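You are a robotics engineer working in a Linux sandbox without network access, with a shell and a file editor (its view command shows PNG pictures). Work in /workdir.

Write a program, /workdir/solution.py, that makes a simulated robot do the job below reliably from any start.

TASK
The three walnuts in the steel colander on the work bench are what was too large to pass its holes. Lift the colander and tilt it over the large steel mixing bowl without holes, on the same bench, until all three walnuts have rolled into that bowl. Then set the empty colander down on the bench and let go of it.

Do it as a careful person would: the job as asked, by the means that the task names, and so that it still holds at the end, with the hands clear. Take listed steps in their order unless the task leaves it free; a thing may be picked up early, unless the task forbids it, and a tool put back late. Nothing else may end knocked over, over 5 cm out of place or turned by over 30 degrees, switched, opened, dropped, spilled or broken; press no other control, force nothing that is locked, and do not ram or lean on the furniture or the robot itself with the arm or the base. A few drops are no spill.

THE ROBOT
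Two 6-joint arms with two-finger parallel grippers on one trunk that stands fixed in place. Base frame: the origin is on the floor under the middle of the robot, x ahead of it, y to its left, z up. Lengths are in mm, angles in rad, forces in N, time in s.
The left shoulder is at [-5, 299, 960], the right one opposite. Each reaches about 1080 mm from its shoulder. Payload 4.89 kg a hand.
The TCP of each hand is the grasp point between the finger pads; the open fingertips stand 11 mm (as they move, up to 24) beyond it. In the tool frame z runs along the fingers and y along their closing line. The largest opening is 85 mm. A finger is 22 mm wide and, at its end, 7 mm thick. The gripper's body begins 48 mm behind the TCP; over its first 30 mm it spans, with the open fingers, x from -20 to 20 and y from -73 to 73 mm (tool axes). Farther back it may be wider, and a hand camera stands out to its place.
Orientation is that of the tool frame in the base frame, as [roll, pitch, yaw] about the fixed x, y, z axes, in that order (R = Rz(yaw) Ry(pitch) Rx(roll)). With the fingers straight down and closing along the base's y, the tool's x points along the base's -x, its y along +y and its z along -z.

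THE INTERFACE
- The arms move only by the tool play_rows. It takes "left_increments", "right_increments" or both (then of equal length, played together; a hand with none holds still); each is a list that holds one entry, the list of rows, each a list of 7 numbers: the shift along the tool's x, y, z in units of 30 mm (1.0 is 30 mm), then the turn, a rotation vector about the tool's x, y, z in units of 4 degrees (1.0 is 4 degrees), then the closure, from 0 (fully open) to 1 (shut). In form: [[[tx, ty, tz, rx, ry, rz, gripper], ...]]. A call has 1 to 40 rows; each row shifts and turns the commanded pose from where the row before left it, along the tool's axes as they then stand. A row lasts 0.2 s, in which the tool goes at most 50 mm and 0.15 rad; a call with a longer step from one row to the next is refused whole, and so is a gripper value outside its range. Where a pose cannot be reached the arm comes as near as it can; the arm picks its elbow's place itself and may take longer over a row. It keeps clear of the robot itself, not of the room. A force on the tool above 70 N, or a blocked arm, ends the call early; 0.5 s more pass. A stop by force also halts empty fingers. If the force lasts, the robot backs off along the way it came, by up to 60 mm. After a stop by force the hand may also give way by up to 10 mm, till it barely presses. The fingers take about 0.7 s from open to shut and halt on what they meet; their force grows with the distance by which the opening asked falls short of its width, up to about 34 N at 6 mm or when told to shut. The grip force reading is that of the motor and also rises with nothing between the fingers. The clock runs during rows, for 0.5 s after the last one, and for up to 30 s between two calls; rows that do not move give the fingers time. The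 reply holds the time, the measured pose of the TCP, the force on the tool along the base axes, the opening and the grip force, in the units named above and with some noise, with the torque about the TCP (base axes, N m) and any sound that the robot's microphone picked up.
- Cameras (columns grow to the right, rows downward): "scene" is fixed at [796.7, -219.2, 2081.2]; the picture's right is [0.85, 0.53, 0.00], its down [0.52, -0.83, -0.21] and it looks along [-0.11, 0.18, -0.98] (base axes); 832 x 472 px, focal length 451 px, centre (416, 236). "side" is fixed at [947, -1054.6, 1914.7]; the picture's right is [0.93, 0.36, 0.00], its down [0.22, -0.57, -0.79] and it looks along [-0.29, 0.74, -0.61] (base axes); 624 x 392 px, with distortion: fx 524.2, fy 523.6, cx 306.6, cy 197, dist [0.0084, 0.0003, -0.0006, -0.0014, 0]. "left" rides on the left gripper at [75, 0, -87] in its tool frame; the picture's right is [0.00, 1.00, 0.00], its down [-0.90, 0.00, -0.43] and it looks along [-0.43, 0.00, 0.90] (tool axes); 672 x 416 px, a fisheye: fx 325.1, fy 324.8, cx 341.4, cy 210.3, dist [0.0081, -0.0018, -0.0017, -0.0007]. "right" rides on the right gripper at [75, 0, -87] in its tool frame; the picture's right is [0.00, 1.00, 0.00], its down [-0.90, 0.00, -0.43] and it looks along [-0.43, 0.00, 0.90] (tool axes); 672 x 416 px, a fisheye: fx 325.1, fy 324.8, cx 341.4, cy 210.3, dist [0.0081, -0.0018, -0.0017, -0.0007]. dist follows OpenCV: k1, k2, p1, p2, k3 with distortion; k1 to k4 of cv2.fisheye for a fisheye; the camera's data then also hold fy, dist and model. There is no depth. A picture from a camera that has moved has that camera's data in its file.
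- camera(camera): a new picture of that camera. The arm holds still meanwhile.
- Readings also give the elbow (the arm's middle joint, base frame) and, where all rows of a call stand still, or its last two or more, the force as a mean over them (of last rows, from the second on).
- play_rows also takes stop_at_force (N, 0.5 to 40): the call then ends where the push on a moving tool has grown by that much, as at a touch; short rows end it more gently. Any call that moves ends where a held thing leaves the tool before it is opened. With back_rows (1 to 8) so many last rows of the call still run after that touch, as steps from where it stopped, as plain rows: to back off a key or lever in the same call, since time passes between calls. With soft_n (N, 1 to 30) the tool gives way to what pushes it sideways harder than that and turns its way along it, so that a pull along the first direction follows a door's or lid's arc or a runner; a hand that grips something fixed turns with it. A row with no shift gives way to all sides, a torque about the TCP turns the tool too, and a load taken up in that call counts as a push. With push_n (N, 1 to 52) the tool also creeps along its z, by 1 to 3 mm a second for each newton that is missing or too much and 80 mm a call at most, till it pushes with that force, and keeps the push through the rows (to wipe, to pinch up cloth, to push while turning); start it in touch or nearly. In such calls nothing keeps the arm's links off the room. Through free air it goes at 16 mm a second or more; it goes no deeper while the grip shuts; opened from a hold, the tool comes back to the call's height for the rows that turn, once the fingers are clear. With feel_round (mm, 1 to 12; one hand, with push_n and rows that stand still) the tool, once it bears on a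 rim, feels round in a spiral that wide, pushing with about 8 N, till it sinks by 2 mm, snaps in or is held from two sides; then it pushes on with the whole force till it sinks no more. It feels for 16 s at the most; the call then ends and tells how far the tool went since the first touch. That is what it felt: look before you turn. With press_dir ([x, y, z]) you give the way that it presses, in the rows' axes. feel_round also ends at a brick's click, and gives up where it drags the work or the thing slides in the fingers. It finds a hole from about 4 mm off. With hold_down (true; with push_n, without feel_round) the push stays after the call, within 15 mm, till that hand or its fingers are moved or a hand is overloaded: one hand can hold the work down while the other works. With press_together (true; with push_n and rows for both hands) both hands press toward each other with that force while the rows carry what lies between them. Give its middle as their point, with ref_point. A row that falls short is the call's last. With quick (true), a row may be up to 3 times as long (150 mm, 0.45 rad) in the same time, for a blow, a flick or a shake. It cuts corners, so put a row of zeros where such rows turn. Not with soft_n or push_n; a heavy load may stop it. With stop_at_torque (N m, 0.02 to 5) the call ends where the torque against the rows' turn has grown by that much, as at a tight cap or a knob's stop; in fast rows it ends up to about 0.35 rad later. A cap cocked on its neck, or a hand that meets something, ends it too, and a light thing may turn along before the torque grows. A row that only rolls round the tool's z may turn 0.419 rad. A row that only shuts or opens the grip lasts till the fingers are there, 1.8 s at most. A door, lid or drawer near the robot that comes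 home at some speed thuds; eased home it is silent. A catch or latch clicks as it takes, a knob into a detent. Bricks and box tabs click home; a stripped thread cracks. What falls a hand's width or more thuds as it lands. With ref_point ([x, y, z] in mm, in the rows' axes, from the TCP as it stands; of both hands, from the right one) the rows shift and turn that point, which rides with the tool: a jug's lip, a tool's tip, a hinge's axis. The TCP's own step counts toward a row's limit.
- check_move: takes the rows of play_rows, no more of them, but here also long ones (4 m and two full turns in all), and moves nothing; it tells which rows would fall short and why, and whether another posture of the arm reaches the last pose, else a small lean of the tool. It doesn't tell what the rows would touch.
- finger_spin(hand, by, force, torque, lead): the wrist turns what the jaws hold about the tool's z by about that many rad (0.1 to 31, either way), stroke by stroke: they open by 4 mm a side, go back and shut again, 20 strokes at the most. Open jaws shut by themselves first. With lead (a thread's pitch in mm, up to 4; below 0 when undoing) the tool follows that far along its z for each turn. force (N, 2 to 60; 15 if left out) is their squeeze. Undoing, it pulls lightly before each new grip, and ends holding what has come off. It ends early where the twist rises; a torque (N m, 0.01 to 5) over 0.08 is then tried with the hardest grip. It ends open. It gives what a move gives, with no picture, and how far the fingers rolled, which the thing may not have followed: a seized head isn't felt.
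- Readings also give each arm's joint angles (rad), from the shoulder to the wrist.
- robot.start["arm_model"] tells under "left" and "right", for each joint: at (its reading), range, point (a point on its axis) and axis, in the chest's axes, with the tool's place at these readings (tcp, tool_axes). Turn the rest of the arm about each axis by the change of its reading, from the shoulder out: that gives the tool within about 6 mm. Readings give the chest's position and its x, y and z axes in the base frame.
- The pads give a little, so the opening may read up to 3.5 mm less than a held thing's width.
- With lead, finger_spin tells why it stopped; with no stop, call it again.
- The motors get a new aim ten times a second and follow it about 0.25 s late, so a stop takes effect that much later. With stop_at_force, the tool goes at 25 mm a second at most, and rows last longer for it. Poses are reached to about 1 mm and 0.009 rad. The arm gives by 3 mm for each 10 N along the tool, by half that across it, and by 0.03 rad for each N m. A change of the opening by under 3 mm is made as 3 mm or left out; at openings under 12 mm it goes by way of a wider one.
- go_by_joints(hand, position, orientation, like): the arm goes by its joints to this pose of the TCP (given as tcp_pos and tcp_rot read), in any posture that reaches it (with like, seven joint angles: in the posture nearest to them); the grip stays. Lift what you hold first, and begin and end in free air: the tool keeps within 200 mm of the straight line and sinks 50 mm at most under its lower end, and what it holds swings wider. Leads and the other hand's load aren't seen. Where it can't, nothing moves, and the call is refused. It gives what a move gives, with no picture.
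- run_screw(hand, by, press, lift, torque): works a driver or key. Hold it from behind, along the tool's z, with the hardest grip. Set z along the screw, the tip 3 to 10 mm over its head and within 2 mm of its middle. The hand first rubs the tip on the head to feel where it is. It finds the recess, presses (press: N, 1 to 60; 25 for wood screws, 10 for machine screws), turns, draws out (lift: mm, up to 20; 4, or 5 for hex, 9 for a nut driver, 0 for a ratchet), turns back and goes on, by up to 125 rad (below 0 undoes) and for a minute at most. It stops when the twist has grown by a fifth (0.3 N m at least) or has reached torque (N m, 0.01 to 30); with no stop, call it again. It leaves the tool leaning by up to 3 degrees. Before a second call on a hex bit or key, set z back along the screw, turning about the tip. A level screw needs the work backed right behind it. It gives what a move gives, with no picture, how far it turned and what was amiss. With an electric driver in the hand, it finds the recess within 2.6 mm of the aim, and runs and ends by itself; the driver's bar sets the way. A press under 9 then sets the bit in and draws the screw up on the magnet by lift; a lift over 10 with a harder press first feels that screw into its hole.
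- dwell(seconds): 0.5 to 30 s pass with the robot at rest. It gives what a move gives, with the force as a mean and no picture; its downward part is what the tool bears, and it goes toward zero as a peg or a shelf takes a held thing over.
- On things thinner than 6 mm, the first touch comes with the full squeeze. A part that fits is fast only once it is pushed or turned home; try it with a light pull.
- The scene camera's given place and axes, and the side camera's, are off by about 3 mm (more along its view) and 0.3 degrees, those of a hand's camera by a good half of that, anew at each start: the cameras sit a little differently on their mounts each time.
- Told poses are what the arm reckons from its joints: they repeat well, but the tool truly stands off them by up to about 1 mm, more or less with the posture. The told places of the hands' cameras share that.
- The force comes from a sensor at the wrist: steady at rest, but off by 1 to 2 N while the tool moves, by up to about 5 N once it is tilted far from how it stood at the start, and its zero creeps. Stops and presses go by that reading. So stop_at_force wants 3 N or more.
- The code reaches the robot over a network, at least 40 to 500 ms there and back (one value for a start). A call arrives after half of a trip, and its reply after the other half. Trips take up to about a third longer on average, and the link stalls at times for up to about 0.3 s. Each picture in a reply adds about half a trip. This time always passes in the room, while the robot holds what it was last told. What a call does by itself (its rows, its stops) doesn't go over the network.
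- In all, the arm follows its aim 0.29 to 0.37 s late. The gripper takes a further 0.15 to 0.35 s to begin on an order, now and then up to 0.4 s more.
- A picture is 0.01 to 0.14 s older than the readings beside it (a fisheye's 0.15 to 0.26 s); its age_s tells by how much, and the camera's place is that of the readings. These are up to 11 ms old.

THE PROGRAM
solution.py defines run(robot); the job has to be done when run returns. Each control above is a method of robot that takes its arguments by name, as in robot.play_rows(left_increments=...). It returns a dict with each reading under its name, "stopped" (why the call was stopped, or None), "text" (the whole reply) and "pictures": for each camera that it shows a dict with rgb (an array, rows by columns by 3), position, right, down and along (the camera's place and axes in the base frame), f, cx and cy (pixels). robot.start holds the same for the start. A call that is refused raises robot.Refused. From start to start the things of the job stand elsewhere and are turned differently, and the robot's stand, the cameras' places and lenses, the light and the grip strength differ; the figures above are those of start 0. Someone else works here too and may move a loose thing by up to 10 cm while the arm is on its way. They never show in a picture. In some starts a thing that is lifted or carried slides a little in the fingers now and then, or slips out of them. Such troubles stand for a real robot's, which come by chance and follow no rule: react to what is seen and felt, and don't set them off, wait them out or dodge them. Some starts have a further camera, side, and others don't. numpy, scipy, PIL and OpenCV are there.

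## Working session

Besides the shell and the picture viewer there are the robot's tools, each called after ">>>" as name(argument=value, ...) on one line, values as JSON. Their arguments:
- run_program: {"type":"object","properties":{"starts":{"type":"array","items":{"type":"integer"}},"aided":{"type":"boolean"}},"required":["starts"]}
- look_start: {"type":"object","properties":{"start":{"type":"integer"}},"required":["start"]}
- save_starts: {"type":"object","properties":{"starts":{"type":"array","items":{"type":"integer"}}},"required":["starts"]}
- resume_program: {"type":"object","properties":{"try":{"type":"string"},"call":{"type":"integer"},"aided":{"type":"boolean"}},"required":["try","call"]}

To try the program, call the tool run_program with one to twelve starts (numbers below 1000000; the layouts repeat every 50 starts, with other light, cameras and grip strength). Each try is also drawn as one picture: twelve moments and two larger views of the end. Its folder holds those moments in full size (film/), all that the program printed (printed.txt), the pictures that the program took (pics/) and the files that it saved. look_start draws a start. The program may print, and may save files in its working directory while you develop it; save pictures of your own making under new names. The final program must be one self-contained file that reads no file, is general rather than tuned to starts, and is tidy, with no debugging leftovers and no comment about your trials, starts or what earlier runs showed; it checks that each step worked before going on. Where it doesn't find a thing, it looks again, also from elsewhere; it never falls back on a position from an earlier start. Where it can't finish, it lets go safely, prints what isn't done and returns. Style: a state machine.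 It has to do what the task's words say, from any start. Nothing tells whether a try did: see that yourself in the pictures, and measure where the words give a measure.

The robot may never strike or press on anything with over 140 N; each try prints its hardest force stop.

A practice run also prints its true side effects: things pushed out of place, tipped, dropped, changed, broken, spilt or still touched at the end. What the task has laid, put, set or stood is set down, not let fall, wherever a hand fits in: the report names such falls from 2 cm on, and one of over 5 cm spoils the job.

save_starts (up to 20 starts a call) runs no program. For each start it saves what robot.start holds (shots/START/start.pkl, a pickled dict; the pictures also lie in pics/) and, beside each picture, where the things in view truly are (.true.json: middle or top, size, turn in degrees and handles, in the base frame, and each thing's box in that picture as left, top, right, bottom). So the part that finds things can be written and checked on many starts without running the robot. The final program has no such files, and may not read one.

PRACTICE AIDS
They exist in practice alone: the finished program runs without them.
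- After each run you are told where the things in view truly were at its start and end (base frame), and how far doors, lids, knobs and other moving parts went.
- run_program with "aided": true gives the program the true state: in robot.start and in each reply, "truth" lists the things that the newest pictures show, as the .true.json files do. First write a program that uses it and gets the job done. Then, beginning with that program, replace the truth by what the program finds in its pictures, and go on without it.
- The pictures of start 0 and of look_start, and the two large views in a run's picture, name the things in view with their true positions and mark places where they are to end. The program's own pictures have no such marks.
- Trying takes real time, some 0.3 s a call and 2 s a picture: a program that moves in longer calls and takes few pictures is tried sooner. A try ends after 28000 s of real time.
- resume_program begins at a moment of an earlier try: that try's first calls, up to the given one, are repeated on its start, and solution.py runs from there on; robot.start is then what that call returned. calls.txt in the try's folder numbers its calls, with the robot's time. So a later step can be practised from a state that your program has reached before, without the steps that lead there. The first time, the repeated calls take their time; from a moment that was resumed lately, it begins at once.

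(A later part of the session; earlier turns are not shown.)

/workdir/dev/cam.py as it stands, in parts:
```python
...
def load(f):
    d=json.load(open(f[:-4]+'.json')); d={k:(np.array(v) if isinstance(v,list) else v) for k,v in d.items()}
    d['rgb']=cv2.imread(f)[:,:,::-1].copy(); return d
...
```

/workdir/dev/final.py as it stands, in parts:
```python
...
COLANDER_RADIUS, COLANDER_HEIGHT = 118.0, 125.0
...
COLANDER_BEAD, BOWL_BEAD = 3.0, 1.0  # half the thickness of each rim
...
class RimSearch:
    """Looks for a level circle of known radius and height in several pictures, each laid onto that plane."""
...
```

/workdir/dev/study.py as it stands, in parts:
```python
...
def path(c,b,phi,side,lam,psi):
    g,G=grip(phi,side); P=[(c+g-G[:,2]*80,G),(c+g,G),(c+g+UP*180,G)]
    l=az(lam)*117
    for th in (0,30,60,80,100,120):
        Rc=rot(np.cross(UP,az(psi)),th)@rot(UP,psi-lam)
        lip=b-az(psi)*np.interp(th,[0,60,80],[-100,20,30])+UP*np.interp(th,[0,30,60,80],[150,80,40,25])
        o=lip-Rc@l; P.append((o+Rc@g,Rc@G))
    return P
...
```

>>> run_program(starts=[3001,3006,3007,3011,3017,3021,3025,3030,3033,3035,3036,3037])

```text
start 3001: the program ran to its end; ended at 85 s after 52 calls; force stops 0; side effects: none; picture: runs/024_start3001/film.png
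truly, at the start (base frame, mm): colander middle [730.0, -150.0, 972.0], turned 0.0 degrees; mixer bowl middle [706.0, 136.0, 985.0], turned 73.0 degrees; walnut middle [754.0, -135.0, 945.0], turned -90.0 degrees; walnut middle [698.0, -137.0, 944.0], turned -88.0 degrees; walnut middle [734.0, -175.0, 945.0], turned -87.0 degrees
truly, at the end (base frame, mm): colander middle [729.0, -153.0, 972.0], turned -1.0 degrees; mixer bowl middle [706.0, 135.0, 985.0], turned 73.0 degrees; walnut middle [707.0, 87.0, 928.0], turned -171.0 degrees; walnut middle [722.0, 119.0, 928.0], turned -20.0 degrees; walnut middle [704.0, 144.0, 930.0], turned -125.0 degrees
truly, parts that move: waffle iron switch slides from 0 (shut) to 12 (open) mm: 0 at the start, 0 to 0 on the way, 0 at the end; waffle iron lid turns from 0 (shut) to 100 (open) degrees: -0 at the start, -0 to -0 on the way, -0 at the end; egg boiler switch slides from 0 (shut) to 12 (open) mm: 0 at the start, 0 to 0 on the way, 0 at the end
Done: the walnuts are in the bowl and the empty colander stands on the bench.

start 3006: the program ran to its end; ended at 91 s after 50 calls; force stops 0; side effects: none; picture: runs/024_start3006/film.png
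truly, at the start (base frame, mm): colander middle [780.0, -200.0, 972.0], turned 0.0 degrees; mixer bowl middle [754.0, 79.0, 985.0], turned 158.0 degrees; walnut middle [804.0, -186.0, 945.0], turned -90.0 degrees; walnut middle [748.0, -187.0, 944.0], turned -88.0 degrees; walnut middle [784.0, -225.0, 945.0], turned -87.0 degrees
truly, at the end (base frame, mm): colander middle [781.0, -208.0, 972.0], turned -1.0 degrees; mixer bowl middle [754.0, 79.0, 985.0], turned 158.0 degrees; walnut middle [759.0, 70.0, 925.0], turned 148.0 degrees; walnut middle [795.0, 66.0, 928.0], turned 5.0 degrees; walnut middle [756.0, 99.0, 931.0], turned -156.0 degrees
truly, parts that move: top coffee drawer slides from 0 (shut) to 430 (open) mm: 0 at the start, 0 to 0 on the way, 0 at the end; waffle iron switch slides from 0 (shut) to 12 (open) mm: 0 at the start, 0 to 0 on the way, 0 at the end; egg boiler switch slides from 0 (shut) to 12 (open) mm: 0 at the start, 0 to 0 on the way, 0 at the end; egg boiler lid turns from 0 (shut) to 105 (open) degrees: -0 at the start, -0 to -0 on the way, -0 at the end
Done: the walnuts are in the bowl and the empty colander stands on the bench.

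start 3007: the program ran to its end; ended at 77 s after 50 calls; force stops 0; side effects: none; picture: runs/024_start3007/film.png
truly, at the start (base frame, mm): colander middle [730.0, -200.0, 972.0], turned 0.0 degrees; mixer bowl middle [727.0, 164.0, 985.0], turned 93.0 degrees; walnut middle [754.0, -186.0, 945.0], turned -90.0 degrees; walnut middle [698.0, -187.0, 944.0], turned -88.0 degrees; walnut middle [734.0, -225.0, 945.0], turned -87.0 degrees
truly, at the end (base frame, mm): colander middle [729.0, -203.0, 972.0], turned -2.0 degrees; mixer bowl middle [727.0, 164.0, 985.0], turned 93.0 degrees; walnut middle [699.0, 154.0, 931.0], turned 124.0 degrees; walnut middle [748.0, 147.0, 928.0], turned 8.0 degrees; walnut middle [718.0, 173.0, 929.0], turned -11.0 degrees
truly, parts that move: waffle iron switch slides from 0 (shut) to 12 (open) mm: 0 at the start, 0 to 0 on the way, 0 at the end; top baking drawer slides from 0 (shut) to 430 (open) mm: 0 at the start, 0 to 0 on the way, 0 at the end; frother button slides from 0 (shut) to 3 (open) mm: -0 at the start, -0 to -0 on the way, -0 at the end; egg boiler switch slides from 0 (shut) to 12 (open) mm: 0 at the start, 0 to 0 on the way, 0 at the end; egg boiler lid turns from 0 (shut) to 105 (open) degrees: -0 at the start, -0 to -0 on the way, -0 at the end; waffle iron lid turns from 0 (shut) to 100 (open) degrees: -0 at the start, -0 to -0 on the way, -0 at the end
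Done: the walnuts are in the bowl and the empty colander stands on the bench.

start 3011: the program ran to its end; ended at 76 s after 50 calls; force stops 0; side effects: none; picture: runs/024_start3011/film.png
truly, at the start (base frame, mm): colander middle [730.0, -150.0, 972.0], turned 0.0 degrees; mixer bowl middle [735.0, 145.0, 985.0], turned 81.0 degrees; walnut middle [754.0, -135.0, 945.0], turned -90.0 degrees; walnut middle [698.0, -137.0, 944.0], turned -88.0 degrees; walnut middle [734.0, -175.0, 945.0], turned -87.0 degrees
truly, at the end (base frame, mm): colander middle [731.0, -156.0, 972.0], turned 0.0 degrees; mixer bowl middle [735.0, 145.0, 985.0], turned 81.0 degrees; walnut middle [763.0, 125.0, 927.0], turned 33.0 degrees; walnut middle [732.0, 114.0, 929.0], turned -59.0 degrees; walnut middle [704.0, 130.0, 930.0], turned -166.0 degrees
truly, parts that move: waffle iron switch slides from 0 (shut) to 12 (open) mm: 0 at the start, 0 to 0 on the way, 0 at the end; waffle iron lid turns from 0 (shut) to 100 (open) degrees: -0 at the start, -0 to -0 on the way, -0 at the end; egg boiler lid turns from 0 (shut) to 105 (open) degrees: -0 at the start, -0 to -0 on the way, -0 at the end; egg boiler switch slides from 0 (shut) to 12 (open) mm: 0 at the start, 0 to 0 on the way, 0 at the end
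Done: the walnuts are in the bowl and the empty colander stands on the bench.

start 3017: the program ran to its end; ended at 85 s after 50 calls; force stops 0; side effects: none; picture: runs/024_start3017/film.png
truly, at the start (base frame, mm): colander middle [730.0, -150.0, 972.0], turned 0.0 degrees; mixer bowl middle [715.0, 97.0, 985.0], turned 174.0 degrees; walnut middle [754.0, -135.0, 945.0], turned -90.0 degrees; walnut middle [698.0, -137.0, 944.0], turned -88.0 degrees; walnut middle [734.0, -175.0, 945.0], turned -87.0 degrees
truly, at the end (base frame, mm): colander middle [729.0, -186.0, 972.0], turned 0.0 degrees; mixer bowl middle [715.0, 97.0, 985.0], turned 174.0 degrees; walnut middle [721.0, 125.0, 932.0], turned 80.0 degrees; walnut middle [720.0, 80.0, 929.0], turned 73.0 degrees; walnut middle [744.0, 104.0, 931.0], turned -97.0 degrees
truly, parts that move: waffle iron switch slides from 0 (shut) to 12 (open) mm: 0 at the start, 0 to 0 on the way, 0 at the end; waffle iron lid turns from 0 (shut) to 100 (open) degrees: -0 at the start, -0 to -0 on the way, -0 at the end; egg boiler switch slides from 0 (shut) to 12 (open) mm: 0 at the start, 0 to 0 on the way, 0 at the end; egg boiler lid turns from 0 (shut) to 105 (open) degrees: -0 at the start, -0 to -0 on the way, -0 at the end
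Done: the walnuts are in the bowl and the empty colander stands on the bench.

start 3021: the program ran to its end; ended at 91 s after 50 calls; force stops 0; side effects: none; picture: runs/024_start3021/film.png
truly, at the start (base frame, mm): colander middle [730.0, -250.0, 972.0], turned 0.0 degrees; mixer bowl middle [705.0, 136.0, 985.0], turned 7.0 degrees; walnut middle [754.0, -236.0, 945.0], turned -90.0 degrees; walnut middle [698.0, -237.0, 944.0], turned -88.0 degrees; walnut middle [734.0, -275.0, 945.0], turned -87.0 degrees
truly, at the end (base frame, mm): colander middle [728.0, -251.0, 972.0], turned -1.0 degrees; mixer bowl middle [705.0, 136.0, 985.0], turned 7.0 degrees; walnut middle [690.0, 103.0, 931.0], turned -24.0 degrees; walnut middle [710.0, 119.0, 933.0], turned 131.0 degrees; walnut middle [715.0, 148.0, 931.0], turned 164.0 degrees
truly, parts that move: waffle iron switch slides from 0 (shut) to 12 (open) mm: 0 at the start, 0 to 0 on the way, 0 at the end; egg boiler switch slides from 0 (shut) to 12 (open) mm: 0 at the start, 0 to 0 on the way, 0 at the end; egg boiler lid turns from 0 (shut) to 105 (open) degrees: -0 at the start, -0 to -0 on the way, -0 at the end
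Done: the walnuts are in the bowl and the empty colander stands on the bench.

start 3025: the program ran to its end; ended at 98 s after 50 calls; force stops 0; side effects: none; picture: runs/024_start3025/film.png
truly, at the start (base frame, mm): colander middle [780.0, -200.0, 972.0], turned 0.0 degrees; mixer bowl middle [741.0, 71.0, 985.0], turned -86.0 degrees; walnut middle [804.0, -186.0, 945.0], turned -90.0 degrees; walnut middle [748.0, -187.0, 944.0], turned -88.0 degrees; walnut middle [784.0, -225.0, 945.0], turned -87.0 degrees
truly, at the end (base frame, mm): colander middle [780.0, -200.0, 972.0], turned 0.0 degrees; mixer bowl middle [741.0, 71.0, 985.0], turned -86.0 degrees; walnut middle [733.0, 74.0, 925.0], turned 11.0 degrees; walnut middle [713.0, 98.0, 928.0], turned 108.0 degrees; walnut middle [741.0, 118.0, 929.0], turned 107.0 degrees
truly, parts that move: top coffee drawer slides from 0 (shut) to 430 (open) mm: 0 at the start, 0 to 0 on the way, 0 at the end; waffle iron switch slides from 0 (shut) to 12 (open) mm: 0 at the start, 0 to 0 on the way, 0 at the end; egg boiler switch slides from 0 (shut) to 12 (open) mm: 0 at the start, 0 to 0 on the way, 0 at the end; waffle iron lid turns from 0 (shut) to 100 (open) degrees: -0 at the start, -0 to -0 on the way, -0 at the end
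Done: the walnuts are in the bowl and the empty colander stands on the bench.

start 3030: the program ran to its end; ended at 93 s after 50 calls; force stops 0; side effects: none; picture: runs/024_start3030/film.png
truly, at the start (base frame, mm): colander middle [730.0, -200.0, 972.0], turned 0.0 degrees; mixer bowl middle [719.0, 184.0, 985.0], turned -98.0 degrees; walnut middle [754.0, -185.0, 945.0], turned -90.0 degrees; walnut middle [698.0, -187.0, 944.0], turned -88.0 degrees; walnut middle [734.0, -225.0, 945.0], turned -87.0 degrees
truly, at the end (base frame, mm): colander middle [728.0, -200.0, 972.0], turned 0.0 degrees; mixer bowl middle [719.0, 184.0, 985.0], turned -98.0 degrees; walnut middle [712.0, 209.0, 931.0], turned 22.0 degrees; walnut middle [716.0, 176.0, 929.0], turned 78.0 degrees; walnut middle [728.0, 233.0, 930.0], turned -168.0 degrees
truly, parts that move: waffle iron switch slides from 0 (shut) to 12 (open) mm: 0 at the start, 0 to 0 on the way, 0 at the end; top baking drawer slides from 0 (shut) to 430 (open) mm: 0 at the start, 0 to 0 on the way, 0 at the end; frother button slides from 0 (shut) to 3 (open) mm: -0 at the start, -0 to -0 on the way, -0 at the end; egg boiler lid turns from 0 (shut) to 105 (open) degrees: -0 at the start, -0 to -0 on the way, -0 at the end; egg boiler switch slides from 0 (shut) to 12 (open) mm: 0 at the start, 0 to 0 on the way, 0 at the end
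Done: the walnuts are in the bowl and the empty colander stands on the bench.

start 3033: the program ran to its end; ended at 80 s after 50 calls; force stops 0; side effects: none; picture: runs/024_start3033/film.png
truly, at the start (base frame, mm): colander middle [780.0, -200.0, 972.0], turned 0.0 degrees; mixer bowl middle [756.0, 64.0, 985.0], turned -17.0 degrees; walnut middle [804.0, -186.0, 945.0], turned -90.0 degrees; walnut middle [748.0, -187.0, 944.0], turned -88.0 degrees; walnut middle [784.0, -225.0, 945.0], turned -87.0 degrees
truly, at the end (base frame, mm): colander middle [785.0, -270.0, 972.0], turned -1.0 degrees; mixer bowl middle [756.0, 64.0, 985.0], turned -17.0 degrees; walnut middle [736.0, 60.0, 925.0], turned -9.0 degrees; walnut middle [767.0, 78.0, 930.0], turned 86.0 degrees; walnut middle [744.0, 96.0, 929.0], turned -72.0 degrees
truly, parts that move: top coffee drawer slides from 0 (shut) to 430 (open) mm: 0 at the start, 0 to 0 on the way, 0 at the end; waffle iron switch slides from 0 (shut) to 12 (open) mm: 0 at the start, 0 to 0 on the way, 0 at the end; waffle iron lid turns from 0 (shut) to 100 (open) degrees: -0 at the start, -0 to -0 on the way, -0 at the end; egg boiler switch slides from 0 (shut) to 12 (open) mm: 0 at the start, 0 to 0 on the way, 0 at the end
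Done: the walnuts are in the bowl and the empty colander stands on the bench.

start 3035: the program ran to its end; ended at 89 s after 50 calls; force stops 0; side effects: none; picture: runs/024_start3035/film.png
truly, at the start (base frame, mm): colander middle [730.0, -250.0, 972.0], turned 0.0 degrees; mixer bowl middle [732.0, 61.0, 985.0], turned -92.0 degrees; walnut middle [754.0, -236.0, 945.0], turned -90.0 degrees; walnut middle [698.0, -237.0, 944.0], turned -88.0 degrees; walnut middle [734.0, -275.0, 945.0], turned -87.0 degrees
truly, at the end (base frame, mm): colander middle [732.0, -249.0, 972.0], turned 4.0 degrees; mixer bowl middle [732.0, 61.0, 985.0], turned -92.0 degrees; walnut middle [710.0, 63.0, 934.0], turned -41.0 degrees; walnut middle [746.0, 63.0, 929.0], turned 149.0 degrees; walnut middle [719.0, 105.0, 931.0], turned -127.0 degrees
truly, parts that move: waffle iron switch slides from 0 (shut) to 12 (open) mm: 0 at the start, 0 to 0 on the way, 0 at the end; egg boiler lid turns from 0 (shut) to 105 (open) degrees: -0 at the start, -0 to -0 on the way, -0 at the end; waffle iron lid turns from 0 (shut) to 100 (open) degrees: -0 at the start, -0 to -0 on the way, -0 at the end; egg boiler switch slides from 0 (shut) to 12 (open) mm: 0 at the start, 0 to 0 on the way, 0 at the end
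Done: the walnuts are in the bowl and the empty colander stands on the bench.

start 3036: the program ran to its end; ended at 82 s after 55 calls; force stops 0; side effects: none; picture: runs/024_start3036/film.png
truly, at the start (base frame, mm): colander middle [780.0, -200.0, 972.0], turned 0.0 degrees; mixer bowl middle [793.0, 164.0, 985.0], turned 86.0 degrees; walnut middle [804.0, -186.0, 945.0], turned -90.0 degrees; walnut middle [748.0, -187.0, 944.0], turned -88.0 degrees; walnut middle [784.0, -225.0, 945.0], turned -87.0 degrees
truly, at the end (base frame, mm): colander middle [801.0, -155.0, 972.0], turned -1.0 degrees; mixer bowl middle [793.0, 164.0, 985.0], turned 86.0 degrees; walnut middle [767.0, 135.0, 929.0], turned -75.0 degrees; walnut middle [778.0, 174.0, 928.0], turned -152.0 degrees; walnut middle [812.0, 165.0, 931.0], turned 51.0 degrees
truly, parts that move: waffle iron switch slides from 0 (shut) to 12 (open) mm: 0 at the start, 0 to 0 on the way, 0 at the end; top coffee drawer slides from 0 (shut) to 430 (open) mm: 0 at the start, 0 to 0 on the way, 0 at the end; egg boiler lid turns from 0 (shut) to 105 (open) degrees: -0 at the start, -0 to -0 on the way, -0 at the end; top baking drawer slides from 0 (shut) to 430 (open) mm: 0 at the start, 0 to 0 on the way, 0 at the end
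Done: the walnuts are in the bowl and the empty colander stands on the bench.

start 3037: the program ran to its end; ended at 75 s after 50 calls; force stops 0; side effects: none; picture: runs/024_start3037/film.png
truly, at the start (base frame, mm): colander middle [780.0, -250.0, 972.0], turned 0.0 degrees; mixer bowl middle [745.0, 13.0, 985.0], turned 98.0 degrees; walnut middle [804.0, -236.0, 945.0], turned -90.0 degrees; walnut middle [748.0, -237.0, 944.0], turned -88.0 degrees; walnut middle [784.0, -275.0, 945.0], turned -87.0 degrees
truly, at the end (base frame, mm): colander middle [785.0, -286.0, 972.0], turned 2.0 degrees; mixer bowl middle [745.0, 13.0, 985.0], turned 98.0 degrees; walnut middle [747.0, -34.0, 927.0], turned 102.0 degrees; walnut middle [715.0, -8.0, 930.0], turned 132.0 degrees; walnut middle [757.0, 21.0, 930.0], turned 45.0 degrees
truly, parts that move: top coffee drawer slides from 0 (shut) to 430 (open) mm: 0 at the start, 0 to 0 on the way, 0 at the end; egg boiler switch slides from 0 (shut) to 12 (open) mm: 0 at the start, 0 to 0 on the way, 0 at the end; waffle iron lid turns from 0 (shut) to 100 (open) degrees: -0 at the start, -0 to -0 on the way, -0 at the end; waffle iron switch slides from 0 (shut) to 12 (open) mm: 0 at the start, 0 to 0 on the way, 0 at the end
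Done: the walnuts are in the bowl and the empty colander stands on the bench.
```

>>> run_program(starts=[40,41,42,43,44,45,46,47,48,49])

```text
start 40: the program ran to its end; ended at 88 s after 50 calls; force stops 0; side effects: none; picture: runs/025_start40/film.png
truly, at the start (base frame, mm): colander middle [680.0, -150.0, 972.0], turned 0.0 degrees; mixer bowl middle [696.0, 208.0, 985.0], turned 95.0 degrees; walnut middle [704.0, -135.0, 945.0], turned -90.0 degrees; walnut middle [648.0, -137.0, 944.0], turned -88.0 degrees; walnut middle [684.0, -175.0, 945.0], turned -87.0 degrees
truly, at the end (base frame, mm): colander middle [680.0, -151.0, 972.0], turned 0.0 degrees; mixer bowl middle [696.0, 208.0, 985.0], turned 95.0 degrees; walnut middle [719.0, 180.0, 929.0], turned 92.0 degrees; walnut middle [671.0, 188.0, 928.0], turned -101.0 degrees; walnut middle [691.0, 212.0, 931.0], turned -39.0 degrees
truly, parts that move: waffle iron switch slides from 0 (shut) to 12 (open) mm: 0 at the start, 0 to 0 on the way, 0 at the end; top baking drawer slides from 0 (shut) to 430 (open) mm: 0 at the start, 0 to 0 on the way, 0 at the end; frother button slides from 0 (shut) to 3 (open) mm: -0 at the start, -0 to -0 on the way, -0 at the end; egg boiler lid turns from 0 (shut) to 105 (open) degrees: -0 at the start, -0 to -0 on the way, -0 at the end; egg boiler switch slides from 0 (shut) to 12 (open) mm: 0 at the start, 0 to 0 on the way, 0 at the end; waffle iron lid turns from 0 (shut) to 100 (open) degrees: -0 at the start, -0 to -0 on the way, -0 at the end
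Done: the walnuts are in the bowl and the empty colander stands on the bench.

start 41: the program ran to its end; ended at 72 s after 50 calls; force stops 0; side effects: none; picture: runs/025_start41/film.png
truly, at the start (base frame, mm): colander middle [730.0, -200.0, 972.0], turned 0.0 degrees; mixer bowl middle [698.0, 164.0, 985.0], turned -110.0 degrees; walnut middle [754.0, -186.0, 945.0], turned -90.0 degrees; walnut middle [698.0, -187.0, 944.0], turned -88.0 degrees; walnut middle [734.0, -225.0, 945.0], turned -87.0 degrees
truly, at the end (base frame, mm): colander middle [727.0, -200.0, 972.0], turned -1.0 degrees; mixer bowl middle [698.0, 164.0, 985.0], turned -110.0 degrees; walnut middle [677.0, 159.0, 930.0], turned -57.0 degrees; walnut middle [687.0, 194.0, 928.0], turned 112.0 degrees; walnut middle [712.0, 156.0, 929.0], turned 25.0 degrees
truly, parts that move: waffle iron switch slides from 0 (shut) to 12 (open) mm: 0 at the start, 0 to 0 on the way, 0 at the end; top baking drawer slides from 0 (shut) to 430 (open) mm: 0 at the start, 0 to 0 on the way, 0 at the end; frother button slides from 0 (shut) to 3 (open) mm: -0 at the start, -0 to -0 on the way, -0 at the end; egg boiler switch slides from 0 (shut) to 12 (open) mm: 0 at the start, 0 to 0 on the way, 0 at the end; egg boiler lid turns from 0 (shut) to 105 (open) degrees: -0 at the start, -0 to -0 on the way, -0 at the end
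Done: the walnuts are in the bowl and the empty colander stands on the bench.

start 42: the program ran to its end; ended at 83 s after 52 calls; force stops 0; side effects: none; picture: runs/025_start42/film.png
truly, at the start (base frame, mm): colander middle [680.0, -250.0, 972.0], turned 0.0 degrees; mixer bowl middle [670.0, 6.0, 985.0], turned -11.0 degrees; walnut middle [704.0, -236.0, 945.0], turned -90.0 degrees; walnut middle [648.0, -237.0, 944.0], turned -88.0 degrees; walnut middle [684.0, -275.0, 945.0], turned -87.0 degrees
truly, at the end (base frame, mm): colander middle [685.0, -259.0, 972.0], turned 2.0 degrees; mixer bowl middle [670.0, 6.0, 985.0], turned -11.0 degrees; walnut middle [641.0, 16.0, 930.0], turned -19.0 degrees; walnut middle [647.0, -14.0, 930.0], turned -147.0 degrees; walnut middle [674.0, 24.0, 930.0], turned 59.0 degrees
truly, parts that move: waffle iron switch slides from 0 (shut) to 12 (open) mm: 0 at the start, 0 to 0 on the way, 0 at the end; waffle iron lid turns from 0 (shut) to 100 (open) degrees: -0 at the start, -0 to -0 on the way, -0 at the end; egg boiler switch slides from 0 (shut) to 12 (open) mm: 0 at the start, 0 to 0 on the way, 0 at the end; egg boiler lid turns from 0 (shut) to 105 (open) degrees: -0 at the start, -0 to -0 on the way, -0 at the end
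Done: the walnuts are in the bowl and the empty colander stands on the bench.

start 43: the program ran to its end; ended at 96 s after 50 calls; force stops 0; side effects: none; picture: runs/025_start43/film.png
truly, at the start (base frame, mm): colander middle [730.0, -200.0, 972.0], turned 0.0 degrees; mixer bowl middle [686.0, 127.0, 985.0], turned 86.0 degrees; walnut middle [754.0, -186.0, 945.0], turned -90.0 degrees; walnut middle [698.0, -187.0, 944.0], turned -88.0 degrees; walnut middle [734.0, -225.0, 945.0], turned -87.0 degrees
truly, at the end (base frame, mm): colander middle [729.0, -201.0, 972.0], turned -1.0 degrees; mixer bowl middle [686.0, 127.0, 985.0], turned 86.0 degrees; walnut middle [654.0, 103.0, 931.0], turned 88.0 degrees; walnut middle [694.0, 132.0, 930.0], turned 119.0 degrees; walnut middle [678.0, 80.0, 930.0], turned 103.0 degrees
truly, parts that move: waffle iron switch slides from 0 (shut) to 12 (open) mm: 0 at the start, 0 to 0 on the way, 0 at the end; waffle iron lid turns from 0 (shut) to 100 (open) degrees: -0 at the start, -0 to -0 on the way, -0 at the end; egg boiler lid turns from 0 (shut) to 105 (open) degrees: -0 at the start, -0 to -0 on the way, -0 at the end; egg boiler switch slides from 0 (shut) to 12 (open) mm: 0 at the start, 0 to 0 on the way, 0 at the end
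Done: the walnuts are in the bowl and the empty colander stands on the bench.

start 44: the program ran to its end; ended at 90 s after 50 calls; force stops 0; side effects: none; picture: runs/025_start44/film.png
truly, at the start (base frame, mm): colander middle [780.0, -200.0, 972.0], turned 0.0 degrees; mixer bowl middle [781.0, 191.0, 985.0], turned 89.0 degrees; walnut middle [804.0, -186.0, 945.0], turned -90.0 degrees; walnut middle [748.0, -187.0, 944.0], turned -88.0 degrees; walnut middle [784.0, -225.0, 945.0], turned -87.0 degrees
truly, at the end (base frame, mm): colander middle [779.0, -202.0, 972.0], turned 0.0 degrees; mixer bowl middle [781.0, 191.0, 985.0], turned 89.0 degrees; walnut middle [787.0, 170.0, 925.0], turned 89.0 degrees; walnut middle [767.0, 195.0, 930.0], turned 175.0 degrees; walnut middle [802.0, 195.0, 930.0], turned 46.0 degrees
truly, parts that move: waffle iron switch slides from 0 (shut) to 12 (open) mm: 0 at the start, 0 to 0 on the way, 0 at the end; top baking drawer slides from 0 (shut) to 430 (open) mm: 0 at the start, 0 to 0 on the way, 0 at the end; frother button slides from 0 (shut) to 3 (open) mm: -0 at the start, -0 to -0 on the way, -0 at the end; top coffee drawer slides from 0 (shut) to 430 (open) mm: 0 at the start, 0 to 0 on the way, 0 at the end; egg boiler switch slides from 0 (shut) to 12 (open) mm: 0 at the start, 0 to 0 on the way, 0 at the end; egg boiler lid turns from 0 (shut) to 105 (open) degrees: -0 at the start, -0 to -0 on the way, -0 at the end
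Done: the walnuts are in the bowl and the empty colander stands on the bench.

start 45: the program ran to its end; ended at 75 s after 50 calls; force stops 0; side effects: none; picture: runs/025_start45/film.png
truly, at the start (base frame, mm): colander middle [780.0, -250.0, 972.0], turned 0.0 degrees; mixer bowl middle [746.0, 175.0, 985.0], turned -107.0 degrees; walnut middle [804.0, -236.0, 945.0], turned -90.0 degrees; walnut middle [748.0, -237.0, 944.0], turned -88.0 degrees; walnut middle [784.0, -275.0, 945.0], turned -87.0 degrees
truly, at the end (base frame, mm): colander middle [780.0, -252.0, 972.0], turned 1.0 degrees; mixer bowl middle [746.0, 175.0, 985.0], turned -107.0 degrees; walnut middle [744.0, 174.0, 930.0], turned -10.0 degrees; walnut middle [739.0, 209.0, 928.0], turned 20.0 degrees; walnut middle [775.0, 178.0, 929.0], turned -49.0 degrees
truly, parts that move: waffle iron switch slides from 0 (shut) to 12 (open) mm: 0 at the start, 0 to 0 on the way, 0 at the end; top coffee drawer slides from 0 (shut) to 430 (open) mm: 0 at the start, 0 to 0 on the way, 0 at the end; egg boiler switch slides from 0 (shut) to 12 (open) mm: 0 at the start, 0 to 0 on the way, 0 at the end; egg boiler lid turns from 0 (shut) to 105 (open) degrees: -0 at the start, -0 to -0 on the way, -0 at the end
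Done: the walnuts are in the bowl and the empty colander stands on the bench.

start 46: the program ran to its end; ended at 74 s after 50 calls; force stops 0; side effects: none; picture: runs/025_start46/film.png
truly, at the start (base frame, mm): colander middle [680.0, -150.0, 972.0], turned 0.0 degrees; mixer bowl middle [679.0, 279.0, 985.0], turned -101.0 degrees; walnut middle [704.0, -135.0, 945.0], turned -90.0 degrees; walnut middle [648.0, -137.0, 944.0], turned -88.0 degrees; walnut middle [684.0, -175.0, 945.0], turned -87.0 degrees
truly, at the end (base frame, mm): colander middle [678.0, -150.0, 972.0], turned 0.0 degrees; mixer bowl middle [679.0, 279.0, 985.0], turned -101.0 degrees; walnut middle [704.0, 282.0, 925.0], turned -2.0 degrees; walnut middle [706.0, 312.0, 930.0], turned -68.0 degrees; walnut middle [672.0, 305.0, 931.0], turned -12.0 degrees
truly, parts that move: waffle iron switch slides from 0 (shut) to 12 (open) mm: 0 at the start, 0 to 0 on the way, 0 at the end; top baking drawer slides from 0 (shut) to 430 (open) mm: 0 at the start, 0 to 0 on the way, 0 at the end; frother button slides from 0 (shut) to 3 (open) mm: -0 at the start, -0 to -0 on the way, -0 at the end; egg boiler lid turns from 0 (shut) to 105 (open) degrees: -0 at the start, -0 to -0 on the way, -0 at the end; egg boiler switch slides from 0 (shut) to 12 (open) mm: 0 at the start, 0 to 0 on the way, 0 at the end
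Done: the walnuts are in the bowl and the empty colander stands on the bench.

start 47: the program ran to its end; ended at 94 s after 55 calls; force stops 0; side effects: none; picture: runs/025_start47/film.png
truly, at the start (base frame, mm): colander middle [730.0, -200.0, 972.0], turned 0.0 degrees; mixer bowl middle [700.0, 201.0, 985.0], turned -94.0 degrees; walnut middle [754.0, -186.0, 945.0], turned -90.0 degrees; walnut middle [698.0, -187.0, 944.0], turned -88.0 degrees; walnut middle [734.0, -225.0, 945.0], turned -87.0 degrees
truly, at the end (base frame, mm): colander middle [774.0, -135.0, 972.0], turned -1.0 degrees; mixer bowl middle [700.0, 201.0, 985.0], turned -94.0 degrees; walnut middle [727.0, 226.0, 931.0], turned 122.0 degrees; walnut middle [701.0, 243.0, 930.0], turned 168.0 degrees; walnut middle [676.0, 204.0, 931.0], turned -123.0 degrees
truly, parts that move: waffle iron switch slides from 0 (shut) to 12 (open) mm: 0 at the start, 0 to 0 on the way, 0 at the end; top baking drawer slides from 0 (shut) to 430 (open) mm: 0 at the start, 0 to 0 on the way, 0 at the end; frother button slides from 0 (shut) to 3 (open) mm: -0 at the start, -0 to -0 on the way, -0 at the end; egg boiler lid turns from 0 (shut) to 105 (open) degrees: -0 at the start, -0 to -0 on the way, -0 at the end; egg boiler switch slides from 0 (shut) to 12 (open) mm: 0 at the start, 0 to 0 on the way, 0 at the end
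Done: the walnuts are in the bowl and the empty colander stands on the bench.

start 48: the program ran to its end; ended at 72 s after 50 calls; force stops 0; side effects: none; picture: runs/025_start48/film.png
truly, at the start (base frame, mm): colander middle [680.0, -200.0, 972.0], turned 0.0 degrees; mixer bowl middle [677.0, 198.0, 985.0], turned 90.0 degrees; walnut middle [704.0, -185.0, 945.0], turned -90.0 degrees; walnut middle [648.0, -187.0, 944.0], turned -88.0 degrees; walnut middle [684.0, -225.0, 945.0], turned -87.0 degrees
truly, at the end (base frame, mm): colander middle [678.0, -202.0, 972.0], turned -1.0 degrees; mixer bowl middle [677.0, 198.0, 985.0], turned 90.0 degrees; walnut middle [702.0, 188.0, 929.0], turned -151.0 degrees; walnut middle [663.0, 176.0, 930.0], turned 60.0 degrees; walnut middle [690.0, 157.0, 929.0], turned 40.0 degrees
truly, parts that move: waffle iron switch slides from 0 (shut) to 12 (open) mm: 0 at the start, 0 to 0 on the way, 0 at the end; top baking drawer slides from 0 (shut) to 430 (open) mm: 0 at the start, 0 to 0 on the way, 0 at the end; egg boiler lid turns from 0 (shut) to 105 (open) degrees: -0 at the start, -0 to -0 on the way, -0 at the end; egg boiler switch slides from 0 (shut) to 12 (open) mm: 0 at the start, 0 to 0 on the way, 0 at the end
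Done: the walnuts are in the bowl and the empty colander stands on the bench.

start 49: the program ran to its end; ended at 81 s after 50 calls; force stops 0; side effects: none; picture: runs/025_start49/film.png
truly, at the start (base frame, mm): colander middle [780.0, -250.0, 972.0], turned 0.0 degrees; mixer bowl middle [799.0, 217.0, 985.0], turned 85.0 degrees; walnut middle [804.0, -236.0, 945.0], turned -90.0 degrees; walnut middle [748.0, -237.0, 944.0], turned -88.0 degrees; walnut middle [784.0, -275.0, 945.0], turned -87.0 degrees
truly, at the end (base frame, mm): colander middle [778.0, -251.0, 972.0], turned -1.0 degrees; mixer bowl middle [799.0, 217.0, 985.0], turned 85.0 degrees; walnut middle [785.0, 195.0, 931.0], turned 67.0 degrees; walnut middle [802.0, 172.0, 929.0], turned 56.0 degrees; walnut middle [788.0, 229.0, 930.0], turned 43.0 degrees
truly, parts that move: waffle iron switch slides from 0 (shut) to 12 (open) mm: 0 at the start, 0 to 0 on the way, 0 at the end; top coffee drawer slides from 0 (shut) to 430 (open) mm: 0 at the start, 0 to 0 on the way, 0 at the end; egg boiler lid turns from 0 (shut) to 105 (open) degrees: -0 at the start, -0 to -0 on the way, -0 at the end; egg boiler switch slides from 0 (shut) to 12 (open) mm: 0 at the start, 0 to 0 on the way, 0 at the end
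Done: the walnuts are in the bowl and the empty colander stands on the bench.
```

```bash
cd /workdir/dev; cat > when.py <<'E'
import glob,sys,numpy as np
from final import *
from cam import load
for run in sys.argv[1:]:
    fs=sorted(glob.glob(f'../runs/{run}/pics/*.png')); o=[]
    for f in fs:
        if 'right' in f: continue
        r=RimSearch([load(f)],np.array([760,-200,1036.]),(150,150),COLANDER_RADIUS,COLANDER_BEAD)
        if r.score>.33: o.append(f"{f.split('/')[-1][:-4]} {r.middle[:2].round().astype(int).tolist()}")
    print(run,'; '.join(o))
E
python3 when.py 024_start3033 024_start3036
```

```text
024_start3033 000_scene [786, -202]; 000_side [780, -202]; 002_scene [786, -202]; 004_side [780, -202]; 008_scene [786, -202]; 010_side [780, -202]; 011_left [780, -202]; 050_scene [788, -220]; 052_side [786, -272]; 053_left [788, -270]; 057_scene [792, -272]; 059_side [786, -272]
024_start3036 000_scene [774, -198]; 000_side [776, -204]; 002_scene [774, -198]; 004_side [776, -204]; 008_scene [774, -198]; 010_side [776, -204]; 011_left [780, -200]; 050_scene [774, -200]; 052_side [796, -160]; 053_left [800, -154]; 057_scene [794, -154]; 059_side [796, -160]; 063_scene [794, -154]; 065_side [796, -160]
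```

```bash
cd /workdir; md5sum solution.py dev/final.py; ls runs | tail -12; cd dev; python3 when.py 025_start47; cat ../runs/025_start47/printed.txt
```

```text
d3019ebcf8dc10df9cdf6d177878ff03  solution.py
d3019ebcf8dc10df9cdf6d177878ff03  dev/final.py
024_start3036
024_start3037
025_start40
025_start41
025_start42
025_start43
025_start44
025_start45
025_start46
025_start47
025_start48
025_start49
025_start47 000_scene [728, -200]; 000_side [730, -200]; 002_scene [728, -200]; 004_side [730, -200]; 008_scene [728, -200]; 010_side [730, -200]; 011_left [730, -204]; 050_scene [742, -178]; 052_side [774, -134]; 053_left [774, -138]; 057_scene [772, -136]; 059_side [774, -134]; 063_scene [772, -136]; 065_side [774, -134]
Done: the walnuts are in the bowl and the empty colander stands on the bench.
```

View /workdir/runs/025_start47/film.png

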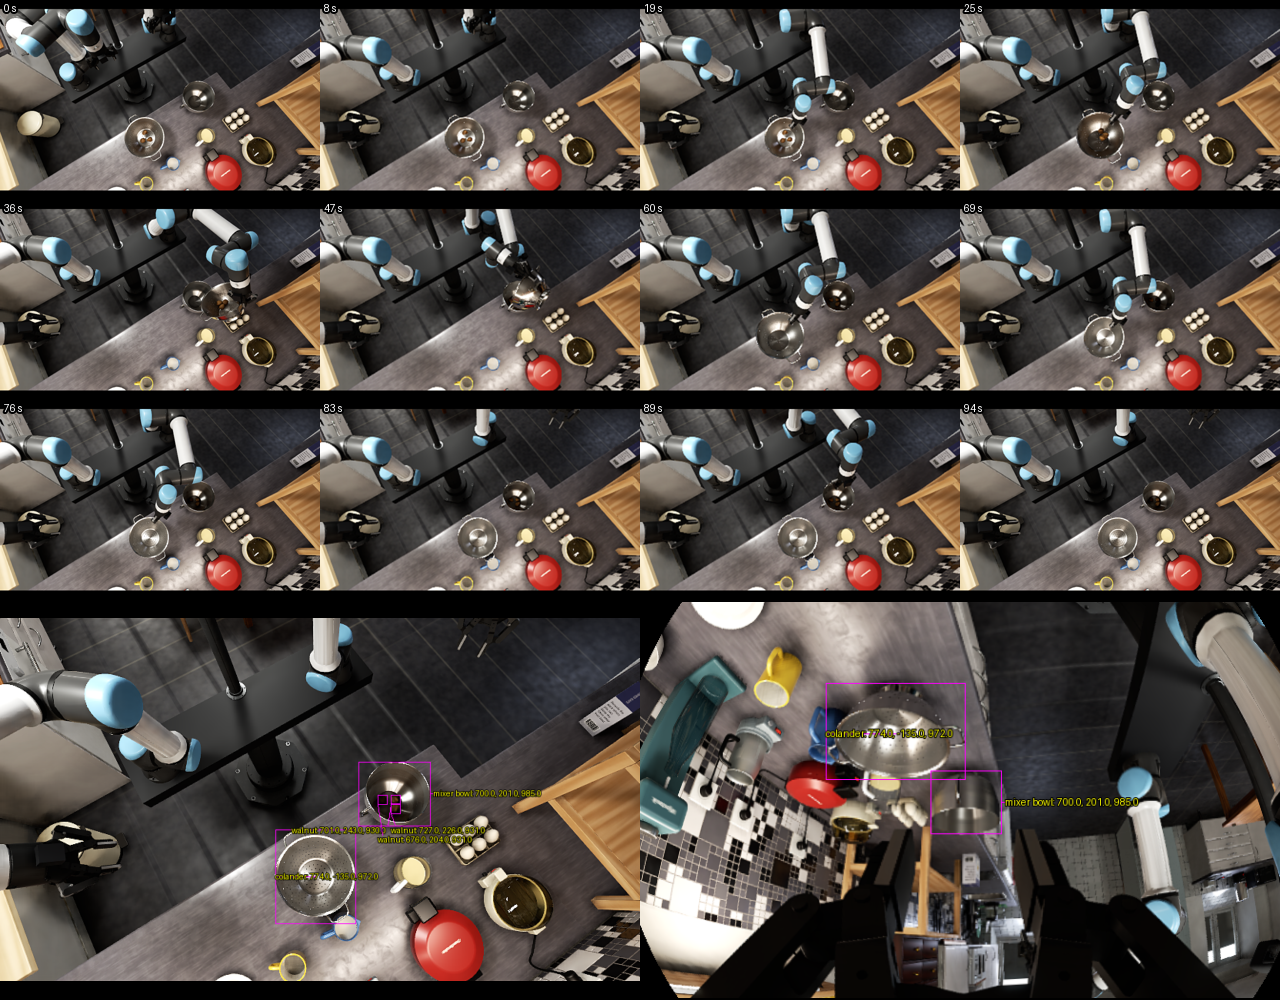

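```bash
cd /workdir/runs/025_start47; ls; cut -c1-220 calls.txt | tail -26; ls pics | grep png | tail -28; cat ../../dev/when.py
```

```text
calls.txt
film
film.png
pics
printed.txt
solution.py
30 48.5 s camera
31 52.3 s play_rows
32 59.8 s play_rows
33 60.1 s camera
34 60.8 s camera
35 61.2 s camera
36 61.6 s camera
37 68.5 s play_rows
38 71.7 s play_rows
39 73.7 s play_rows
40 76.0 s play_rows
41 76.3 s camera
42 76.8 s camera
43 77.2 s camera
44 77.7 s camera
45 82.7 s play_rows
46 83.0 s camera
47 83.4 s camera
48 83.9 s camera
49 84.3 s camera
50 89.0 s play_rows
51 89.3 s camera
52 89.7 s camera
53 90.1 s camera
54 90.5 s camera
55 93.8 s play_rows
011_left.png
016_left.png
019_left.png
023_left.png
024_scene.png
025_right.png
026_side.png
028_left.png
029_scene.png
030_right.png
031_side.png
035_left.png
040_left.png
041_scene.png
042_right.png
043_side.png
050_scene.png
051_right.png
052_side.png
053_left.png
056_left.png
057_scene.png
058_right.png
059_side.png
062_left.png
063_scene.png
064_right.png
065_side.png
import glob,sys,numpy as np
from final import *
from cam import load
for run in sys.argv[1:]:
    fs=sorted(glob.glob(f'../runs/{run}/pics/*.png')); o=[]
    for f in fs:
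        if 'right' in f: continue
        r=RimSearch([load(f)],np.array([760,-200,1036.]),(150,150),COLANDER_RADIUS,COLANDER_BEAD)
        if r.score>.33: o.append(f"{f.split('/')[-1][:-4]} {r.middle[:2].round().astype(int).tolist()}")
    print(run,'; '.join(o))
```

```bash
cd /workdir/runs/025_start47; ls film; for f in pics/04[4-9]_left.json pics/05[0-3]_left.json; do [ -f $f ] && echo $f $(python3 -c "import json,sys;d=json.load(open('$f'));print({k:d[k] for k in d if k in ('position','age_s','t')})"); done
```

```text
00_0s.png
01_8s.png
02_19s.png
03_25s.png
04_36s.png
05_47s.png
06_60s.png
07_69s.png
08_76s.png
09_83s.png
10_89s.png
11_94s.png
pics/053_left.json {'position': [609.8, -77.4, 1189.7], 'age_s': 0.213}
```

```bash
cd /workdir/runs/025_start47; python3 - <<'E'
from PIL import Image
import json
fs=['film/07_69s.png','film/08_76s.png','pics/050_scene.png','pics/057_scene.png']
ims=[Image.open(f).convert('RGB') for f in fs]
print([i.size for i in ims])
W=Image.new('RGB',(1600,400+420))
for k,i in enumerate(ims):
    s=i.size[0]/832
    W.paste(i.crop([int(v*s) for v in (290,200,530,440)]).resize((400,400),Image.LANCZOS),(400*k,0))
W.paste(Image.open('pics/052_side.png').convert('RGB'),(0,402))
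W.paste(Image.open('pics/053_left.png').convert('RGB'),(700,402))
W.save('/workdir/dev/s47_release.png')
for f in ['050_scene','052_side','053_left']:
    print(f,json.load(open(f'pics/{f}.json')) if __import__('os').path.exists(f'pics/{f}.json') else None)
E
grep -n "def let_go\|def release\|def set_down\|def .*open" /workdir/solution.py
```

```text
[(640, 400), (640, 400), (832, 472), (832, 472)]
050_scene {'position': [840.6, -162.0, 2056.9], 'right': [0.5404, 0.8414, 0.0], 'down': [0.8063, -0.5179, -0.2858], 'along': [-0.2405, 0.1544, -0.9583], 'f': 434.9, 'cx': 416.0, 'cy': 236.0, 'age_s': 0.096}
052_side {'position': [1023.5, -947.3, 1902.2], 'right': [0.8898, 0.4564, 0.0], 'down': [0.2771, -0.5403, -0.7945], 'along': [-0.3626, 0.707, -0.6072], 'f': 504.8, 'cx': 306.6, 'cy': 197.0, 'fy': 504.3, 'dist': [0.0084, 0.0003, -0.0006, -0.0014, 0], 'model': 'radial', 'age_s': 0.045}
053_left {'position': [609.8, -77.4, 1189.7], 'right': [-0.3097, 0.9135, -0.2638], 'down': [0.8227, 0.3965, 0.4074], 'along': [0.4767, -0.0909, -0.8743], 'f': 325.1, 'cx': 341.4, 'cy': 210.3, 'fy': 324.8, 'dist': [0.0081, -0.0018, -0.0017, -0.0007], 'model': 'fisheye', 'age_s': 0.213}
686:    def set_down(self):
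696:    def release(self):
```

View /workdir/dev/s47_release.png

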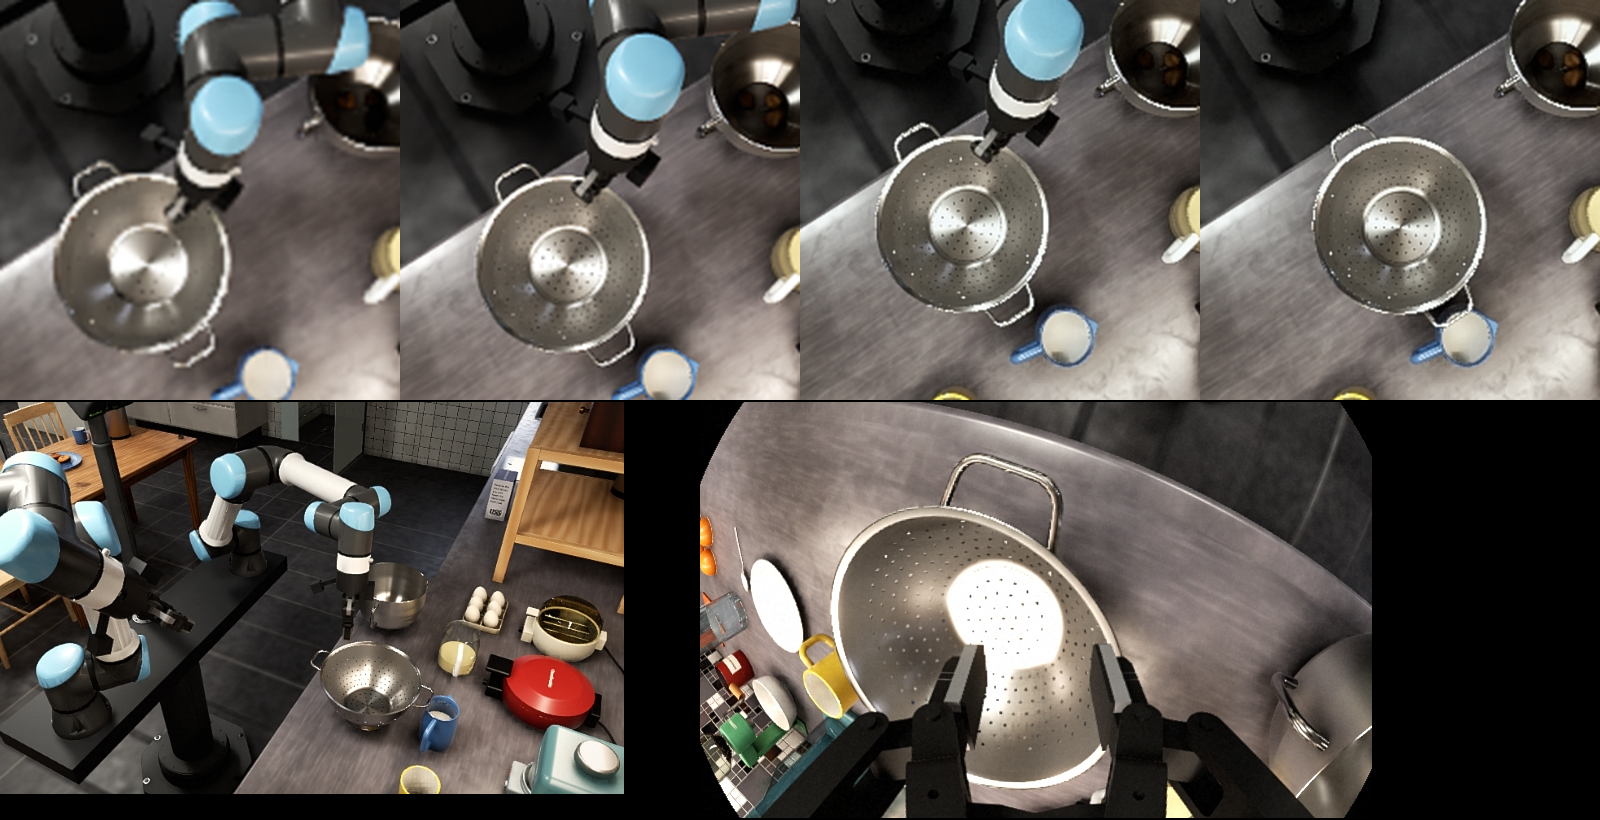

